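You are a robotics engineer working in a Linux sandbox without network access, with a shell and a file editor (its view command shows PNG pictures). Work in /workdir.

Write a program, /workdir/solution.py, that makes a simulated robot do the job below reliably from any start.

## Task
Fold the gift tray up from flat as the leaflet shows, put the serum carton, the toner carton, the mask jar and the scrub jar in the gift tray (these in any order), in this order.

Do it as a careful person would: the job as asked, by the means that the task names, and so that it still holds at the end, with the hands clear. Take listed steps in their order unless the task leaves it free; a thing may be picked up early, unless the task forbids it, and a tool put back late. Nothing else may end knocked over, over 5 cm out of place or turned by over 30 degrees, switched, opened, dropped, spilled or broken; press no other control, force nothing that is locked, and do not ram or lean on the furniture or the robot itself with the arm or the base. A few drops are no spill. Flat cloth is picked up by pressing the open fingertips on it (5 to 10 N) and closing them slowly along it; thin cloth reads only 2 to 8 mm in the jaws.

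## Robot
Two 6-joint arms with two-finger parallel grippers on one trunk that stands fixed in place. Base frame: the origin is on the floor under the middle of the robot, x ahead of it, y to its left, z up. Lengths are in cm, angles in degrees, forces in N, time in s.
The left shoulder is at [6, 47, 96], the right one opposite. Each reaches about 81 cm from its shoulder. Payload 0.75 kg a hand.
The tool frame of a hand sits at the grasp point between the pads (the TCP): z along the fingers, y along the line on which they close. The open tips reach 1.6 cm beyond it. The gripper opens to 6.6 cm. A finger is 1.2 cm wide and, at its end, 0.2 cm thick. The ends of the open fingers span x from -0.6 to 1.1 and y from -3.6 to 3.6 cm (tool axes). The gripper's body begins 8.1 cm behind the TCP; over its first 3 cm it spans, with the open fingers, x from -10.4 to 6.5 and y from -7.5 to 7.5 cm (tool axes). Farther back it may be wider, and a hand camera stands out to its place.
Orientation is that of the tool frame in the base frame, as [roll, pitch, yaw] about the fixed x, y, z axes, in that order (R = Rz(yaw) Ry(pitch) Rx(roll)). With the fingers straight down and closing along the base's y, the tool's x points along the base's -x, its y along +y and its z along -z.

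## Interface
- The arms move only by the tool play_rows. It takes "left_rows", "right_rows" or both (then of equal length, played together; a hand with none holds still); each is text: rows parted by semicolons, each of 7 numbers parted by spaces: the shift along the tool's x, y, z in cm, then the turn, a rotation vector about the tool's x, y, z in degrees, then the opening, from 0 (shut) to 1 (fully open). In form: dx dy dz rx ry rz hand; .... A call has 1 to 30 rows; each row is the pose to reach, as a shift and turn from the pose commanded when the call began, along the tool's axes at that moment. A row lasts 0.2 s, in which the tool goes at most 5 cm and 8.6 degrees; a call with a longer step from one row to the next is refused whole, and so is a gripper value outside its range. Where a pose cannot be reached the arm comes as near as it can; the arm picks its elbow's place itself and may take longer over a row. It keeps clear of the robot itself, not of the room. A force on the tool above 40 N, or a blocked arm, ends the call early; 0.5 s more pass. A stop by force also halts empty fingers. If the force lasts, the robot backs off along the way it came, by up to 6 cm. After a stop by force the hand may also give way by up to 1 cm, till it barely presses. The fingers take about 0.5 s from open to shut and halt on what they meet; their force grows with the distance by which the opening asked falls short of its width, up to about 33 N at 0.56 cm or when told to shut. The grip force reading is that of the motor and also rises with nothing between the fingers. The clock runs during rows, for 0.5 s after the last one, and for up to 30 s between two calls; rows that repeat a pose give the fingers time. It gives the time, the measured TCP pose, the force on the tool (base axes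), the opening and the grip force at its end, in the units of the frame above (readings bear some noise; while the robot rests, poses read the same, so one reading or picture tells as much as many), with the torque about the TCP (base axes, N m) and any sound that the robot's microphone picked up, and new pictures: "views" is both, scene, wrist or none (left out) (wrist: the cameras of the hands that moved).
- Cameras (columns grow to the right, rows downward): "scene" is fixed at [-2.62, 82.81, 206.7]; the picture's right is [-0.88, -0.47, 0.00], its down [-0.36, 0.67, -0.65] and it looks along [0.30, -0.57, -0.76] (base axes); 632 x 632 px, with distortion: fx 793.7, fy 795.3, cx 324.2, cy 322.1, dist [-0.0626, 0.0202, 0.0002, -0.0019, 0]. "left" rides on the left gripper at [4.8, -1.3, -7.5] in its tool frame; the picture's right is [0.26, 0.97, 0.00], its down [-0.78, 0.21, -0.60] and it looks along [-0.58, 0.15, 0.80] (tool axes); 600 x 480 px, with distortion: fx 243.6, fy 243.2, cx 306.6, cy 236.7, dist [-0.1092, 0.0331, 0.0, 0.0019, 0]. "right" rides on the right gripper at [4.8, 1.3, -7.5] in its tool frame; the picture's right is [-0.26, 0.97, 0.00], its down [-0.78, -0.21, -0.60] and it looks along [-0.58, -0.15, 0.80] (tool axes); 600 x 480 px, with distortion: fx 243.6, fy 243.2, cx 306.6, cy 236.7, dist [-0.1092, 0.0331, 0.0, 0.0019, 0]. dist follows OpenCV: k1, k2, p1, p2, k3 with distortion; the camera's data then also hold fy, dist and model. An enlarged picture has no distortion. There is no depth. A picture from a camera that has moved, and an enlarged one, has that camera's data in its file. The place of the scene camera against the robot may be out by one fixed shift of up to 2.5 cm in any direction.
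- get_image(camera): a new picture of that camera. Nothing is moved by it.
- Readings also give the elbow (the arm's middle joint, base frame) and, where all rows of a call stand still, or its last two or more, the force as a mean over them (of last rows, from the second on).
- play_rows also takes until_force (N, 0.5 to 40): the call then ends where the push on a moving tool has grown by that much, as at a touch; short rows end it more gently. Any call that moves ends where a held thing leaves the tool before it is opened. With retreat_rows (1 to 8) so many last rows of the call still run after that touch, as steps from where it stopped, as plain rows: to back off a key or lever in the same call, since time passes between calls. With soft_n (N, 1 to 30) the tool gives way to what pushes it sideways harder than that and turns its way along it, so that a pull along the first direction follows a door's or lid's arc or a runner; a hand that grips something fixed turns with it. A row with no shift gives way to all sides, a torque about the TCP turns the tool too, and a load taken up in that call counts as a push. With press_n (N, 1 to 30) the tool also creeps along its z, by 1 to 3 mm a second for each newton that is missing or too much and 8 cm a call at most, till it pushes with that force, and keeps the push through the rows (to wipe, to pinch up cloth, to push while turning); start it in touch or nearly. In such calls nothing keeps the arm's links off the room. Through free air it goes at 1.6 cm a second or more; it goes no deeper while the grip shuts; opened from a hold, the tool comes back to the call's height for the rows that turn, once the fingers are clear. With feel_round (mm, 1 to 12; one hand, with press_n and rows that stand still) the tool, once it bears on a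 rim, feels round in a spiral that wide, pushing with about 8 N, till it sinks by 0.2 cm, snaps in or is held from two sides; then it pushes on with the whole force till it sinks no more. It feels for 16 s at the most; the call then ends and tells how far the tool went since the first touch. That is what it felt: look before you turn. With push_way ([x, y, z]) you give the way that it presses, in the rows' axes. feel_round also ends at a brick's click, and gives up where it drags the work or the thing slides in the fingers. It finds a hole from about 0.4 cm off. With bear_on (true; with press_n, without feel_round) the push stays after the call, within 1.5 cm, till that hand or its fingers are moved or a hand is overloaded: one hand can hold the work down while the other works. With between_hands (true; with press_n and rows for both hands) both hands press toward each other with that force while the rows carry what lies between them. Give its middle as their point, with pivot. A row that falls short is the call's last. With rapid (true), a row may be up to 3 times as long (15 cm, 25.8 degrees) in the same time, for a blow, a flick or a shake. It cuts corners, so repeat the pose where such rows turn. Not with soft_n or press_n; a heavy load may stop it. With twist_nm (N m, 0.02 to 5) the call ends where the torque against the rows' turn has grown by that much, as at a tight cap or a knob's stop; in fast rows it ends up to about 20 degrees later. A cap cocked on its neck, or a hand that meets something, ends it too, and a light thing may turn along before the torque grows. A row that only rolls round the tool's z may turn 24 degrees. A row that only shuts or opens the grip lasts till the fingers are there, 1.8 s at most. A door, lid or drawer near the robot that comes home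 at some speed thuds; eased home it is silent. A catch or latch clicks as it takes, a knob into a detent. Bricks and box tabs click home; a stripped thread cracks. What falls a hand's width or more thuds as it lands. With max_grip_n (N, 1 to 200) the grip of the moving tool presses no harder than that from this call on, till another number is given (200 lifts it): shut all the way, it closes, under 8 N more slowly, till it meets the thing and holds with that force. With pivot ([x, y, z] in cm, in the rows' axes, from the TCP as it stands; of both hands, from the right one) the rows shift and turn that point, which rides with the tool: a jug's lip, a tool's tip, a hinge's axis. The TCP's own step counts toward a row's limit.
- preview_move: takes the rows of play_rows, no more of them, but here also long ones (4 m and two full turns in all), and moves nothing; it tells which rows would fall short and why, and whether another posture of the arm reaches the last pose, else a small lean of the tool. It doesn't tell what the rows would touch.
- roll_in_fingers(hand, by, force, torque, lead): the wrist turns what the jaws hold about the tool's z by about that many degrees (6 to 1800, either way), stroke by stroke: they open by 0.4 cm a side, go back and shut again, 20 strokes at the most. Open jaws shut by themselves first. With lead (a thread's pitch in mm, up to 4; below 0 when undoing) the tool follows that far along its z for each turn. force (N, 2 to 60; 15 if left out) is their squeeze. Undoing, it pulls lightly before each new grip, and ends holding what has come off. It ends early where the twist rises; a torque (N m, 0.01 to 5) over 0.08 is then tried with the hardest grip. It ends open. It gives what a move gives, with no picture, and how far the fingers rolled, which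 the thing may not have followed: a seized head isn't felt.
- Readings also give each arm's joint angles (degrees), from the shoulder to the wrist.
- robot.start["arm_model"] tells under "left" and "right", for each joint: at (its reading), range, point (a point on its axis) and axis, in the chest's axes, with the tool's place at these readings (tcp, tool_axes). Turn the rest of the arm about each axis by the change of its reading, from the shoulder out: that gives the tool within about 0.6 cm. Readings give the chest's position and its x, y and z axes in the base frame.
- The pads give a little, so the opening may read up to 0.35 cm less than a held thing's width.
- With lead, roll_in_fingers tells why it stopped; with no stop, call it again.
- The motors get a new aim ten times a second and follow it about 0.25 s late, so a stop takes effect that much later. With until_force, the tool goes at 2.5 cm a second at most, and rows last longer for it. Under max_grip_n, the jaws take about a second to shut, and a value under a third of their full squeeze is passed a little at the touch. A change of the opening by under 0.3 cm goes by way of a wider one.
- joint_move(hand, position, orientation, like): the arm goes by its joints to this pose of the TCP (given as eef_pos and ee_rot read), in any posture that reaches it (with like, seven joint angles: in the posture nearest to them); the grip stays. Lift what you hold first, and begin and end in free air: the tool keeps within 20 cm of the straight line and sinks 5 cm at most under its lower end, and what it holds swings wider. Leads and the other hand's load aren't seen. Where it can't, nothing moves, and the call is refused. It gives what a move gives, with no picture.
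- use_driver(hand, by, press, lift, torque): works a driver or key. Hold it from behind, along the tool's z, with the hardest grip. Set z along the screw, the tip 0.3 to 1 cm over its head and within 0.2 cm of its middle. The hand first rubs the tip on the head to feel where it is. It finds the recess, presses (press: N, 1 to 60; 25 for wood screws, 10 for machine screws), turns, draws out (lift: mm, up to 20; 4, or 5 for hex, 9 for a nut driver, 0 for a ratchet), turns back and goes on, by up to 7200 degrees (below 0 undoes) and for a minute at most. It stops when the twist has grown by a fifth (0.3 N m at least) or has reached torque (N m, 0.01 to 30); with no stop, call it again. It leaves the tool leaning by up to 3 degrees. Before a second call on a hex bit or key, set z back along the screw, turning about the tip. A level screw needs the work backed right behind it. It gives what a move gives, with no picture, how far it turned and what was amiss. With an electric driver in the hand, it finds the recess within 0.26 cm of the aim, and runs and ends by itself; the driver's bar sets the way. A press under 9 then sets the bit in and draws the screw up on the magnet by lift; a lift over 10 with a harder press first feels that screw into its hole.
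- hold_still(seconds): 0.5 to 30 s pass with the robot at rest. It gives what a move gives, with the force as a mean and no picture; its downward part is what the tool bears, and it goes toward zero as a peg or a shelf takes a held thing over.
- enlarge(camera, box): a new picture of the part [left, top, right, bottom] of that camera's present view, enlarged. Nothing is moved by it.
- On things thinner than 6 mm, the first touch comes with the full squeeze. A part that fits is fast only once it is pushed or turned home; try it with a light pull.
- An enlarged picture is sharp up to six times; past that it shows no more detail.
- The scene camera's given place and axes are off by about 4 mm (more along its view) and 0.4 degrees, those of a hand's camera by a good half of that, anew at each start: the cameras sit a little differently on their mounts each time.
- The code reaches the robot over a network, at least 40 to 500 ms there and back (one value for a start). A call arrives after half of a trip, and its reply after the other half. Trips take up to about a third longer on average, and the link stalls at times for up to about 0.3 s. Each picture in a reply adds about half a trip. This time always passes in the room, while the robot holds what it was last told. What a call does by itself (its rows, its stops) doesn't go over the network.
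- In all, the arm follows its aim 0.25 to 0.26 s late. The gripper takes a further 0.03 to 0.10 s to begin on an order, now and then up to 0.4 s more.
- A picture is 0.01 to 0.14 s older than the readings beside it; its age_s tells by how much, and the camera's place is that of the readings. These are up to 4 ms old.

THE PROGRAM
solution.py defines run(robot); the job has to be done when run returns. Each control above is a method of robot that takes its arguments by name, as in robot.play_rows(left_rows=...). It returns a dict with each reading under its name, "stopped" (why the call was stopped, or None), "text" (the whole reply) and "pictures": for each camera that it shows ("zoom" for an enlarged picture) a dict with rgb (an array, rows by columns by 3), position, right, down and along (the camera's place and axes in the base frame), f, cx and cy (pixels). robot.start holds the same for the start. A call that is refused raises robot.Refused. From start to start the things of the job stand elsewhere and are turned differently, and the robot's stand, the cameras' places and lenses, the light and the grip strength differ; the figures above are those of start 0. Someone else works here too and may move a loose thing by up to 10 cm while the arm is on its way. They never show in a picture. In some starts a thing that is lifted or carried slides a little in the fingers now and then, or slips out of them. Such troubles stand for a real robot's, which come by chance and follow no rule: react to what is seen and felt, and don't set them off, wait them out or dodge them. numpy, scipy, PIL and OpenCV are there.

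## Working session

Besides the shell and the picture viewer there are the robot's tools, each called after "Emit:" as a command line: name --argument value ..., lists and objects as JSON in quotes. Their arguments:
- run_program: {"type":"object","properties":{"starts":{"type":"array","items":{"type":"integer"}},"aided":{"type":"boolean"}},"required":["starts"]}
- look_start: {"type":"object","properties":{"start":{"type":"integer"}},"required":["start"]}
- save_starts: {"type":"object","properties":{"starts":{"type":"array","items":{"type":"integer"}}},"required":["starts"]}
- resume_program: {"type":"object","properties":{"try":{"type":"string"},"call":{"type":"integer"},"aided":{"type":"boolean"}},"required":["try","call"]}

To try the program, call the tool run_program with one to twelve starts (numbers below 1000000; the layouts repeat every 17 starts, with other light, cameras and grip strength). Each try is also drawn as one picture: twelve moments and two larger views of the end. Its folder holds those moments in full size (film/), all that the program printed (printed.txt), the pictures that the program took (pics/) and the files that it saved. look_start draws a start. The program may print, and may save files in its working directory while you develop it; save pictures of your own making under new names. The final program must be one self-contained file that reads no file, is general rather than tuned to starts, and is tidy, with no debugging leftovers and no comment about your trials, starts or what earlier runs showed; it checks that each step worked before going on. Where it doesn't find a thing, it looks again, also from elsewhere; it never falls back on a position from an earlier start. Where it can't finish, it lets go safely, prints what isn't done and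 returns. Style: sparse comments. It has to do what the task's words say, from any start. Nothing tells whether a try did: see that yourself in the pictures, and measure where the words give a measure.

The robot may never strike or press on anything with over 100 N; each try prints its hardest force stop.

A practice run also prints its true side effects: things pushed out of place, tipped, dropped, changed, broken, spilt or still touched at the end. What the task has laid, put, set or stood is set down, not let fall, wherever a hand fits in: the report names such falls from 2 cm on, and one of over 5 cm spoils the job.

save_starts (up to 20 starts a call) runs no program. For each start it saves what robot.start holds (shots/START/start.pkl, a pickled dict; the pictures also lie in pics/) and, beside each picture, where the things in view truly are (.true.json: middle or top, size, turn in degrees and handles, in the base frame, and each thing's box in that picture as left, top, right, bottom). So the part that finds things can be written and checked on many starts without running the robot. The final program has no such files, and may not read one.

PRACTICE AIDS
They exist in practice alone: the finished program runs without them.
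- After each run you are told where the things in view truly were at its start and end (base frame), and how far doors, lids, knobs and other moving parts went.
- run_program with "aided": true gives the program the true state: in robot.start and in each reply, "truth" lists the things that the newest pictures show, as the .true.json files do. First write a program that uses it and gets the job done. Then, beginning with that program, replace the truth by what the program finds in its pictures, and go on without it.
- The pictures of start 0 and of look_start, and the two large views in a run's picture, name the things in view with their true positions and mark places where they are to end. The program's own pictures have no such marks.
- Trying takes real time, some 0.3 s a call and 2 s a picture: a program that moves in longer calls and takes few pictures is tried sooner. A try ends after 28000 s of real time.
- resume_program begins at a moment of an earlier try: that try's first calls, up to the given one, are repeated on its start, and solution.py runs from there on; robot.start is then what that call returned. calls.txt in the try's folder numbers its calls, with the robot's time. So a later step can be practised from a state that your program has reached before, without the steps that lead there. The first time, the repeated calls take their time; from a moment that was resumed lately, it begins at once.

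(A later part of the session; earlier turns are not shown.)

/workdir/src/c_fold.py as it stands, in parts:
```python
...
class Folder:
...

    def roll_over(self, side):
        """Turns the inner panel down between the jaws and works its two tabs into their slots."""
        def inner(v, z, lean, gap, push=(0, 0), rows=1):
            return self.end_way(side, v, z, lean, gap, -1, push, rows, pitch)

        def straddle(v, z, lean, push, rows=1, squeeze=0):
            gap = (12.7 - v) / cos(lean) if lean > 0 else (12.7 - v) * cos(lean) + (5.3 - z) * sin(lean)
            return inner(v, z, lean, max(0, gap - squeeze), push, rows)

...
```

```bash
cd /workdir && ./lg 071_start106 'roll_over|STEP|>>|!!|seat|LOOK' | sed -n '/close the right end 2/,/put the/p' | sed -e 's/ T[0-9].*//' -e 's/ o-\?[0-9.]* F/ F/' -e 's/roll_over //' | cut -c1-130
```

```text
STEP close the right end 2
LOOK v15 t=406 [37.4 5.9 75.1 7.8] w=0.016 lbe=82 row=49 rwt=48 riw=4 low=3 | lfe=97 row=48 rwt=52
[204] r [0 -20.8 4.6][0 -18 5.8] w3.04 e[-0 -0 -0.1] F[0 1 3.] lfe=97 row=48 rwt=52
[205] r [-0.1 -18.6 4.5][-0.1 -12.5 7.1] w6.56 e[-0.1 0.2 0.1] F[-6 -5 1.] lfe=97 row=75 rwt=56
[206] r [-0.1 -14.8 3.2][-0.1 -8.8 5.7] w6.56 e[-0.1 0 -0 ] F[-6 -7 3.] lfe=97 riw=5 row=90 rwt=82
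[207] r [0.2 -12.8 0.8][0.3 -10 0.8] w2.77 e[0.3 -0.2 0.1] F[-4 -13 9.] lfe=97 riw=58 row=90 rwt=98
[208] r [-0.3 -12.8 0.2][-0.3 -10.6 0.2] w2.20 e[-0.3 0.1 -0.4] F[6 8 -4.] lfe=97 riw=123 row=89 rwt=37
[209] r [-0.3 -12.9 0.3][-0.2 -9.8 0.2] w3.11 e[-0.2 -0.3 -0.5] F[-7 -14 5.] lfe=97 riw=107 row=87 rwt=39
[210] r [-0.2 -12.8 0.2][-0.2 -10.6 0.2] w2.24 e[-0.2 0.1 0.2] F[1 -0 -1.] lfe=97 riw=122 row=89 rwt=38
[211] r [-0.1 -12.9 0.3][-0.1 -9.6 0.2] w3.27 e[-0.1 -0.2 -0.5] F[2 -3 -4.] lfe=97 riw=109 row=86 rwt=33
[212] r [-0.1 -12.9 0.3][-0.1 -9.7 0.2] w3.20 e[-0.2 0.5 0.2] F[6 9 -1.] lfe=97 riw=114 row=86 rwt=29
[213] r [-0.1 -12.9 0.4][-0.1 -9.7 0.3] w3.20 e[-0.1 -0.2 -0.4] F[-4 -12 -7.] lfe=97 riw=112 row=86 rwt=32
[214] r [-0.1 -12.9 0.3][-0 -9.8 0.2] w3.09 e[-0.1 0.4 0.1] F[7 10 -2.] lfe=97 riw=115 row=87 rwt=30
[215] r [-0.1 -12.9 0.3][-0.1 -9.8 0.2] w3.14 e[-0 -0.3 -0.5] F[-2 -7 -8.] lfe=97 riw=114 row=87 rwt=32
[216] r [-0.2 -15.1 8.8][-0.1 -8.5 8.8] w6.57 e[-0.2 0 -0.2] F[0 -1 -4.] lfe=97 riw=68 row=51 rwt=45
LOOK v16 t=444 [37.1 5.9 75.1 6 ] w=0.010 lbe=82 row=49 rwt=45 riw=71 | lfe=97 riw=68 row=51 rwt=45
STEP close the right end 3
[232] r [-0.3 -18.1 2.4][-0.3 -12.8 6.5] w6.61 e[-0.3 -0.1 -0.1] F[-5 -2 2.] lfe=97 riw=68 row=50 rwt=45
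[233] r [-0.1 -12.8 4.1][0.1 -7.6 8.3] w6.61 e[0 -0.1 -0 ] F[-8 -13 5.] lfe=97 riw=68 row=90 rwt=45
[234] r [0.2 -13 0.5][0.3 -10.2 0.5] w2.77 e[0.3 -0.4 -0.2] F[-5 -15 6.] lfe=97 riw=90 row=90 rwt=68
[235] r [0.3 -12.8 0.2][0.4 -11.9 0.2] w0.84 e[0.4 -0.5 -0.1] F[5 2 0.] lfe=97 riw=111 row=90 rwt=69
[236] r [0.1 -12.9 1.2][0.1 -11.7 1.2] w1.18 e[0.1 -0.1 -0.2] F[4 4 1.] lfe=97 riw=107 row=90 rwt=70
[237] r [0 -12.8 1.2][0.1 -12 1.2] w0.87 e[0.1 -0.2 -0.2] F[2 1 -2.] lfe=97 riw=110 row=90 rwt=70
[238] r [0.1 -12.8 0.4][0.1 -11.9 0.4] w0.92 e[0.1 -0.2 -0.1] F[-1 -0 18.] lfe=97 riw=110 row=90 rwt=70
[239] r [-0.1 -12.9 0.8][-0.1 -11.7 0.8] w1.13 e[-0.1 -0.1 -0.6] F[5 8 -5.] lfe=97 riw=109 row=90 rwt=69
[240] r [-0.1 -12.8 0.9][-0.1 -12 0.9] w0.86 e[-0.1 -0.2 -0.5] F[2 2 -3.] lfe=97 riw=111 row=90 rwt=70
[241] r [-0 -12.8 0.2][-0 -11.9 0.2] w0.90 e[-0 -0.2 -0.3] F[3 4 18.] lfe=97 riw=110 row=90 rwt=70
[242] r [-0.1 -13 1.3][-0.1 -11.6 1.3] w1.36 e[-0.1 -0.1 -0.1] F[7 8 -3.] lfe=97 riw=108 row=90 rwt=70
[243] r [-0.2 -12.8 1.3][-0.2 -11.9 1.3] w0.86 e[-0.2 -0.2 -0.1] F[5 5 0.] lfe=97 riw=111 row=90 rwt=70
[244] r [-0.1 -12.8 0.2][-0.1 -11.9 0.2] w0.90 e[-0.1 -0.2 -0.3] F[-1 1 17.] lfe=97 riw=110 row=90 rwt=70
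[245] r [-0.1 -15.2 9 ][-0.1 -8.6 8.9] w6.62 e[-0.1 -0 -0 ] F[-1 1 -3.] lfe=97 riw=67 row=52 rwt=53
LOOK v17 t=508 [36.9 5.8 75.1 4.8] w=0.010 row=50 rwt=45 riw=72 | lfe=97 riw=67 row=52 rwt=53
STEP close the right end 4
[261] r [-0.3 -17.9 2.4][-0.3 -12.8 6.4] w6.56 e[-0.3 0 -0.1] F[-4 -4 2.] lfe=97 riw=67 row=51 rwt=53
[262] r [-0.1 -12.8 4.1][0.1 -7.7 8.3] w6.57 e[0 -0.1 0 ] F[-8 -13 4.] lfe=97 riw=67 row=90 rwt=53
 >> stopped in row 16 (right hand): the held thing left the tool; the commanded pose is now the measured one
[264] r [0.1 -13 0.4][0.2 -10.1 0.3] w2.89 e[0.2 -0.4 -0.4] F[-5 -15 6.] lfe=97 riw=88 row=90 rwt=68
[265] r [0.2 -12.8 0.2][0.2 -12 0.2] w0.86 e[0.3 -0.6 -0 ] F[3 -2 1.] lfe=97 riw=112 row=90 rwt=68
[266] r [-0 -13 1.1][-0 -11.8 1.1] w1.16 e[0 -0.2 -0.3] F[3 5 -3.] lfe=97 riw=109 row=90 rwt=69
[267] r [-0 -12.8 1.1][-0 -11.9 1.1] w0.88 e[-0 -0.2 -0.3] F[6 7 -1.] lfe=97 riw=110 row=90 rwt=70
[268] r [0 -12.8 0.7][0 -11.9 0.7] w0.92 e[0.1 -0.1 0.2] F[-4 -2 20.] lfe=97 riw=110 row=90 rwt=70
[269] r [-0 -12.8 0.9][-0 -11.8 0.9] w1.06 e[0 -0.1 -0.5] F[6 7 -3.] lfe=97 riw=109 row=90 rwt=70
[270] r [0 -12.8 1.1][0 -11.9 1.1] w0.89 e[0.1 -0.2 -0.3] F[3 5 1.] lfe=97 riw=110 row=90 rwt=70
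[271] r [0 -12.8 0.2][0 -11.9 0.2] w0.92 e[0.1 -0.2 -0.3] F[-1 1 19.] lfe=97 riw=110 row=90 rwt=70
[272] r [0 -12.9 0.9][0 -11.8 0.9] w1.11 e[0 -0.1 -0.5] F[5 7 -4.] lfe=97 riw=109 row=90 rwt=69
[273] r [0 -12.9 1.1][0 -11.9 1.1] w0.91 e[0 -0.2 -0.3] F[3 3 -2.] lfe=97 riw=111 row=90 rwt=70
[274] r [0.1 -12.8 0.2][0.1 -11.9 0.2] w0.89 e[0.1 -0.2 -0.3] F[-0 -2 17.] lfe=97 riw=110 row=90 rwt=70
[275] r [-0.3 -15.2 8.6][-0.3 -8.6 8.6] w6.58 e[-0.3 0 -0.4] F[0 -1 -3.] lfe=97 riw=67 row=52 rwt=53
LOOK v18 t=577 [36.8 5.7 75.1 3.6] w=0.010 row=50 rwt=45 riw=72 | lfe=97 riw=67 row=52 rwt=53
STEP close the right end 5
[294] r [-0.2 -17.8 2.4][-0.2 -12.7 6.5] w6.57 e[-0.2 0.1 -0.1] F[-4 -2 2.] lfe=97 riw=67 row=51 rwt=53
[295] r [-0.1 -12.7 4.1][0.1 -7.6 8.3] w6.58 e[0 -0 0.] F[-7 -11 4.] lfe=97 riw=67 row=90 rwt=53
[296] r [0.2 -12.9 0.6][0.2 -10.1 0.5] w2.80 e[0.3 -0.3 -0.2] F[-1 -9 7.] lfe=97 riw=90 row=90 rwt=67
[297] r [0.3 -12.8 0.2][0.3 -12 0.2] w0.86 e[0.4 -0.6 -0.2] F[4 1 -0.] lfe=97 riw=111 row=90 rwt=69
[298] r [0.1 -12.9 1.3][0.1 -11.8 1.3] w1.04 e[0.1 -0.1 -0.1] F[4 5 -4.] lfe=97 riw=109 row=90 rwt=69
[299] r [0.1 -12.8 1.3][0.1 -12 1.3] w0.87 e[0.1 -0.2 -0.1] F[5 6 -0.] lfe=97 riw=110 row=90 rwt=70
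[300] r [0.1 -12.8 0.5][0.2 -11.9 0.5] w0.92 e[0.2 -0.2 -0 ] F[-1 0 18.] lfe=97 riw=110 row=90 rwt=70
[301] r [-0.1 -12.9 1 ][-0.1 -11.8 1 ] w1.09 e[-0 -0.1 -0.4] F[5 7 -5.] lfe=97 riw=101 row=90 rwt=78
[302] r [-0.1 -12.8 1.2][-0 -11.9 1.2] w0.89 e[-0 -0.2 -0.2] F[3 5 1.] lfe=97 riw=102 row=90 rwt=79
 >> heard: click, click
[303] r [0 -12.8 0.2][0 -11.9 0.2] w0.92 e[0 -0.2 -0.3] F[2 3 14.] lfe=97 riw=100 row=90 rwt=80
[304] r [-0.2 -15.3 8.8][-0.1 -8.7 8.8] w6.57 e[-0.1 -0.1 -0.2] F[0 1 -4.] lfe=97 riw=99 row=90 rwt=80
LOOK v19 t=632 [36.6 5.8 75.1 2.4] w=0.010 row=89 rwt=88 riw=92 | lfe=97 riw=99 row=90 rwt=80
STEP seat the right tabs 1
[310] seat_tabs r [-0.1 -11.5 6.4] w0.00 e[-0.1 -0 -0.1] F[-0 -0 2.] lfe=97 riw=99 row=90 rwt=80
[311] seat_tabs r [-0.2 -11.4 4.9] w0.00 e[-0.2 0.1 -0.3] F[3 3 18.] lfe=97 riw=87 row=90 rwt=94
[312] seat_tabs r [-0.2 -11.6 8.7] w0.00 e[-0.2 -0.1 -0.3] F[1 0 -4.] lfe=97 riw=87 row=90 rwt=92
LOOK v20 t=642 [36.5 5.4 75.1 2.2] w=0.010 row=89 rwt=88 riw=92 | lfe=97 riw=87 row=90 rwt=92
STEP close the left end 1
LOOK v21 t=663 [35.7 4.8 75.1 0.2] w=0.010 row=88 rwt=88 riw=92 low=21 | low=22 riw=87 row=90 rwt=92
STEP slide the tray back 1
LOOK v22 t=681 [38.2 6 75.1 -0.4] w=0.010 row=87 rwt=88 riw=92 low=21 | low=21 riw=87 row=90 rwt=92
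STEP close the left end 2
LOOK v23 t=722 [38.2 6 75.1 -0.1] w=0.014 row=90 rwt=88 riw=92 low=48 lwt=49 liw=7 | lfe=97 low=88 lwt=52 riw=87 row=90 rwt=92
[353] l [-0.1 17.9 5.9][-0.1 20.8 4.8] w3.03 e[-0.1 -0 0.1] F[1 -1 2.] lfe=97 low=49 lwt=52 riw=87 row=90 rwt=92
[354] l [0 12.6 7 ][-0 18.7 4.5] w6.59 e[0 -0.1 0.1] F[-4 4 1.] low=77 lwt=55 riw=87 row=90 rwt=92
[355] l [0.1 8.8 5.8][0 14.9 3.3] w6.60 e[0 -0 0.1] F[-3 4 3.] liw=5 low=90 lwt=81 riw=87 row=90 rwt=92
 >> stopped in row 15 (left hand): the held thing left the tool; the commanded pose is now the measured one
[357] l [0.3 10.4 1.1][0.2 13.2 1.1] w2.85 e[0.3 0.6 0.4] F[-2 10 5.] liw=55 low=90 lwt=99 riw=87 row=90 rwt=92
[358] l [0.3 12 1.4][0.3 12.8 1.4] w0.88 e[0.3 0.6 0.5] F[5 -1 1.] liw=111 low=90 lwt=70 riw=87 row=90 rwt=92
[359] l [-0.2 11.8 1.7][-0.2 12.9 1.7] w1.10 e[-0.2 0.2 0.3] F[4 -3 -3.] liw=109 low=90 lwt=70 riw=87 row=90 rwt=92
[360] l [-0.2 11.9 1.7][-0.2 12.8 1.7] w0.89 e[-0.2 0.2 0.3] F[3 -3 -1.] liw=109 low=90 lwt=71 riw=87 row=90 rwt=92
 >> heard: click, click
[361] l [-0.1 11.9 0.6][-0.1 12.9 0.6] w0.94 e[-0.2 0.2 0.2] F[2 -2 15.] liw=100 low=90 lwt=81 riw=87 row=90 rwt=92
[362] l [-0.3 8.9 9.1][-0.3 15.5 9.1] w6.60 e[-0.3 0.3 0.1] F[-1 0 -3.] liw=98 low=90 lwt=81 riw=87 row=90 rwt=92
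LOOK v24 t=755 [38 6 75.1 1 ] w=0.013 row=89 rwt=88 riw=92 low=89 lwt=88 liw=92 | liw=98 low=90 lwt=81 riw=87 row=90 rwt=92
STEP seat the left tabs 1
[371] seat_tabs l [-0.2 11.6 6.3] w0.01 e[-0.2 0.1 -0.2] F[0 1 1.] liw=98 low=90 lwt=81 riw=87 row=90 rwt=92
[372] seat_tabs l [-0.6 11.9 4 ] w0.01 e[-0.5 0.3 -1.2] F[3 -2 6.] liw=98 low=90 lwt=81 riw=87 row=90 rwt=92
[373] seat_tabs l [0 11.5 8.9] w0.01 e[0 0 -0.1] F[0 0 -3.] liw=98 low=90 lwt=81 riw=87 row=90 rwt=92
LOOK v25 t=766 [38 6.6 75.1 1.6] w=0.013 row=89 rwt=88 riw=92 low=90 lwt=88 liw=92 | liw=98 low=90 lwt=81 riw=87 row=90 rwt=92
STEP put the scrub jar in the tray 1
```

```bash
cd /workdir; ls; wc -l src/*; cat src/a_kin.py
```

```text
dev
kk
lg
mk
mk2
mk3
mkres
mont
pics
pr
runs
seg
shots
solution.py
src
start0
  286 src/a_kin.py
  132 src/b_model.py
  376 src/c_fold.py
  161 src/d_pack.py
  363 src/e_see.py
  117 src/f_job.py
 1435 total
"""Folds the gift tray up from its flat blank and packs the two cartons and the two jars into it."""
import re
from collections import Counter
from functools import partial

import cv2
import numpy as np
from scipy.spatial import cKDTree
from scipy.spatial.transform import Rotation as Rot

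LEFT, RIGHT, SCENE = 1, -1, 0
FRONT, BACK = -1, 1
SIDES = {LEFT: 'left', RIGHT: 'right'}
JOINTS = [0, 1, 3, 4, 5, 6]
STIFFNESS = np.array([70, 265, 227, 10, 37, 10.0])  # N m per radian
OPEN = 6.6
DOWN = np.diag([-1.0, 1.0, -1.0])
UP = np.array([0, 0, 1.0])


class Trouble(Exception):
    """A move could not be made as planned; the step may be tried again."""


class GiveUp(Exception):
    """The job cannot be finished."""


def sin(degrees):
    return np.sin(np.radians(degrees))


def cos(degrees):
    return np.cos(np.radians(degrees))


def turn(axis, degrees):
    x, y, z = axis
    K = np.array([[0, -z, y], [z, 0, -x], [-y, x, 0]])
    return np.eye(3) + sin(degrees) * K + (1 - cos(degrees)) * K @ K


def Rx(degrees):
    return turn((1, 0, 0), degrees)


def Ry(degrees):
    return turn((0, 1, 0), degrees)


def Rz(degrees):
    return turn((0, 0, 1), degrees)


def rotvec(R):
    return np.degrees(cv2.Rodrigues(R)[0].ravel())


def rotation(vector):
    return cv2.Rodrigues(np.radians(np.asarray(vector, float)))[0]


def grid(*ranges):
    return np.stack(np.meshgrid(*ranges), axis=-1).reshape(-1, len(ranges))


# ---------------------------------------------------------------- arms

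class Arm:
    def __init__(self, model, chest):
        self.at = np.array(model['at'])[JOINTS]
        self.range = np.array(model['range'])[JOINTS]
        self.axis = np.array(model['axis'])[JOINTS]
        self.axis /= np.linalg.norm(self.axis, axis=1)[:, None]
        self.point = np.array(model['point'])[JOINTS] + chest
        self.tcp = np.array(model['tcp']) + chest
        self.tool = Rot.from_matrix(np.array(model['tool_axes']).T).as_matrix()

    def chain(self, q):
        R, t, axes, points = np.eye(3), np.zeros(3), [], []
        for axis, point, change in zip(self.axis, self.point, q - self.at):
            axis, point = R @ axis, R @ point + t
            axes.append(axis)
            points.append(point)
            Q = rotation(axis * change)
            R, t = Q @ R, Q @ (t - point) + point
        return R @ self.tcp + t, R @ self.tool, np.array(axes), np.array(points)

    def pose(self, q):
        return self.chain(q)[:2]

    def spans(self, way):
        """Whether the wrist is within reach and the hand clear of the robot's stand."""
        return np.linalg.norm(way.p - 20 * way.R[:, 2] - self.point[1]) < 59.3 and min(way.p[0], way.p[0] - 15 * way.R[0, 2]) > 24

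    def solve(self, p, R, q):
        """Joint angles for a pose, near q; None where they are out of range or the wrist is nearly straight."""
        for _ in range(40):
            x, M, axes, points = self.chain(q)
            error = np.r_[p - x, 20 * np.radians(rotvec(R @ M.T))]
            if np.abs(error).max() < 0.003:
                inside = (q > self.range[:, 0] + 2).all() and (q < self.range[:, 1] - 2).all()
                return q if inside and q[4] > 8 else None
            J = np.vstack([np.cross(axes, x - points).T, 20 * axes.T])
            step = np.degrees(np.linalg.solve(J.T @ J + 0.05 * np.eye(6), J.T @ error))
            q = q + step * min(1, 25 / np.abs(step).max())
        return None

    def aim(self, q, way, wrench):
        """The pose to command so that the soft joints, moving this way under this load, come to q."""
        x, _, axes, points = self.chain(q)
        lever = np.einsum('ij,ij->i', np.cross(x - points, -UP), axes) / 50
        load = 0.35 * lever[1] + 0.65 * np.cross(points[4] - points[1], -UP) @ axes[1] / 50
        sag = np.array([0, 0.1 - 1.28 * load, -0.5, 0.04 - 1.2 * lever[3], -1.2 * lever[4], 0])
        friction = np.array([0.22, 0.75 * load, 0.42, 0.12, 0.1, 0.22])
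        torque = (np.cross(axes, x - points) @ wrench[:3] + axes @ wrench[3:]) / 100
        return self.pose(q + sag + friction * way + np.degrees(torque / STIFFNESS))


class Way:
    """A waypoint: the TCP's pose, the opening in cm, and a push to exert at a point beside the TCP."""

    def __init__(self, p, R, gap, push=(0, 0, 0), lever=(0, 0, 0), rows=1):
        self.p, self.R, self.gap, self.rows = np.array(p, float), R, gap, rows
        self.wrench = np.r_[push, np.cross(lever, push)]


def tip_offset(R, finger, gap):
    """From the TCP to the lowest corner of a fingertip; finger is its side on the tool's y."""
    return R @ [0.25, finger * gap / 2, 1.6] - UP * (0.7 * abs(R[2, 0]) + 0.1 * abs(R[2, 1]))


def tip(point, R, gap=0, finger=0, push=(0, 0, 0), rows=1):
    offset = tip_offset(R, finger, gap)
    return Way(point - offset, R, gap, push, offset, rows)


BODY = np.vstack([np.reshape(np.meshgrid(*[np.linspace(a, b, int((b - a) / 1.8) + 2) for a, b in zip(low, high)]), (3, -1)).T
                  for low, high in (((-3, -7.5, -11), (3, 7.5, -8.1)), ((-10.6, -2.7, -15), (-3, 2.7, -8.1)),
                                    ((3, -2.2, -10), (6.6, 2.2, -6.6)), ((-3.5, -3.5, -22), (3.5, 3.5, -11)))])
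FINGER = np.array([(x, y, 1.6 - back) for back in np.arange(0, 9.8, 0.8)
                   for x in (-0.6 - 0.3 * back, 0.25, 1.1 + 0.15 * back) for y in (0, 0.2 + 0.23 * back)])


def hand_points(p, R, gap):
    """Points on the surface of a hand: fingers, rail, cameras and motor."""
    finger = FINGER + [0, gap / 2, 0]
    return p + np.vstack([BODY, finger, finger * [1, -1, 1]]) @ R.T


class Hand:
    def __init__(self, side, start):
        self.name = SIDES[side]
        self.arm = Arm(start['arm_model'][self.name], np.array(start['chest position']))
        self.offset, self.skew = np.zeros(3), np.eye(3)  # how the readings differ from the fingers' true pose
        self.clicks = 0
        self.read(start)
        self.gap = min(OPEN, self.width)
        self.rest()

    def read(self, reply):
        self.p = np.array(reply[self.name + '_eef_pos'], float)
        self.R = self.skew @ Rot.from_euler('xyz', reply[self.name + '_ee_rot'], degrees=True).as_matrix()
        self.q = np.array(reply[self.name + '_joint angles'])[JOINTS]
        self.force = np.array(reply[self.name + '_contact_force'], float)
        self.width = reply[self.name + '_width']

    def rest(self, command=None):
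        self.goal, self.way, self.wrench = self.q, np.zeros(6), np.zeros(6)
        self.command = command or self.arm.aim(self.q, self.way, self.wrench)

    def pose(self, q):
        p, R = self.arm.pose(q)
        return p - self.offset, self.skew @ R

    def solve(self, p, R, near=None):
        q = self.arm.solve(p + self.offset, self.skew.T @ R, self.arm.at if near is None else near)
        if q is None:
            raise Trouble(f'the {self.name} hand cannot reach {np.round(p, 1)}')
        return q

    def tip(self, finger=0):
        return self.p - self.offset + tip_offset(self.R, finger, self.width)

    def laden(self):
        return self.gap == 0 and self.width > 2.8

    def reaches(self, ways):
        q = self.arm.at
        for way in ways:
            q = self.arm.solve(way.p + self.offset, self.skew.T @ way.R, q)
            if q is None or q[4] < 13:
                return False
        return True

    def plan(self, ways, step):
        """Joint angles, opening and wrench for each row on straight lines through the waypoints."""
        p, R = self.pose(self.goal)
        q, gap, wrench, path = self.goal, self.gap, self.wrench, []
        for way in ways:
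            shift, spin = way.p - p, rotvec(R.T @ way.R)
            rows = int(np.ceil(max(np.linalg.norm(shift) / step, np.linalg.norm(spin) / 7, way.rows,
                                   np.linalg.norm((way.wrench - wrench)[:3]) / 5)))
            for f in np.arange(1, rows + 1) / rows:
                q = self.solve(p + shift * f, R @ rotation(spin * f), q)
                path.append((q, gap + (way.gap - gap) * f, wrench + (way.wrench - wrench) * f))
            p, R, gap, wrench = way.p, way.R, way.gap, way.wrench
        return path

    def commands(self, path):
        out = []
        for q, gap, self.wrench in path:
            self.way = np.clip(self.way + (q - self.goal) / 0.08, -1, 1)
            self.goal = q
            out.append((*self.arm.aim(q, self.way, self.wrench), gap))
        return out

    def spaced(self, commands):
        """The commands with more put between those that lie farther apart than a row may go."""
        (p0, R0), out = self.command, []
        for p, R, gap in commands:
            spin = rotvec(R0.T @ R)
            parts = int(max(np.linalg.norm(p - p0) / 4.8, np.linalg.norm(spin) / 8.3)) + 1
            out += [(p0 + (p - p0) * f, R0 @ rotation(spin * f), gap) for f in np.arange(1, parts + 1) / parts]
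            p0, R0 = p, R
        return out

    def rows(self, commands):
        p0, R0 = self.command
        rows = [[*(R0.T @ (p - p0)), *rotvec(R0.T @ R), np.clip(gap / OPEN, 0, 1)] for p, R, gap in commands]
        self.command, self.gap = commands[-1][:2], commands[-1][2]
        return ';'.join(' '.join(f'{x:.3f}' for x in row) for row in rows)


class Rig:
    def __init__(self, robot):
        self.robot = robot
        self.hands = {side: Hand(side, robot.start) for side in SIDES}
        self.adrift = True  # whether the commanded poses are only roughly known

    def call(self, control, **arguments):
        try:
            reply = getattr(self.robot, control)(**arguments)
        except self.robot.Refused as refusal:
            raise Trouble(str(refusal))
        if 'left_eef_pos' in reply:
            for hand in self.hands.values():
                hand.read(reply)
        return reply

    def jump(self, side, way):
        hand = self.hands[side]
        q = hand.solve(way.p, way.R)
        p, R = hand.arm.pose(q)
        self.call('joint_move', hand=hand.name, position=p.tolist(), like=np.insert(q, 2, 0).tolist(),
                  orientation=Rot.from_matrix(R).as_euler('xyz', degrees=True).tolist())
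        hand.rest((p, R))

    def move(self, ways, step=3.5, carrying=False, **options):
        """Moves the hands, given as {side: waypoints}, together."""
        paths = {self.hands[side]: self.hands[side].plan(some, step) for side, some in ways.items()}
        commands = {hand: hand.commands(path) for hand, path in paths.items()}
        while any(commands.values()):
            commands = {hand: hand.spaced(some or [(*hand.command, hand.gap)]) for hand, some in commands.items()}
            count = min(30, max(map(len, commands.values())))
            rows = {hand.name + '_rows': hand.rows((some + some[-1:] * count)[:count]) for hand, some in commands.items()}
            reply = self.call('play_rows', **rows, **options)
            stopped = reply['stopped']
            for hand in paths:
                hand.clicks += ''.join(re.findall('heard:.*', reply['text'])).count('click')
            self.adrift |= bool(stopped) or 'out of reach' in reply['text']
            if stopped:
                row = re.search(r'row (\d+)', stopped)
                if carrying or not row or 'left the tool' not in stopped:
                    for hand in self.hands.values():
                        hand.rest()
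                    raise Trouble(stopped)
                # Card that springs out of the jaws ends the call and takes the push off both hands.
                count = int(row[1])
                for hand in self.hands.values():
                    some = commands.get(hand, [(*hand.command, hand.gap)])
                    commands[hand] = some + some[-1:] * max(0, count + 1 - len(some))
                    hand.command = hand.arm.aim(hand.q, np.zeros(6), np.zeros(6))
            commands = {hand: some[count:] for hand, some in commands.items()}
```

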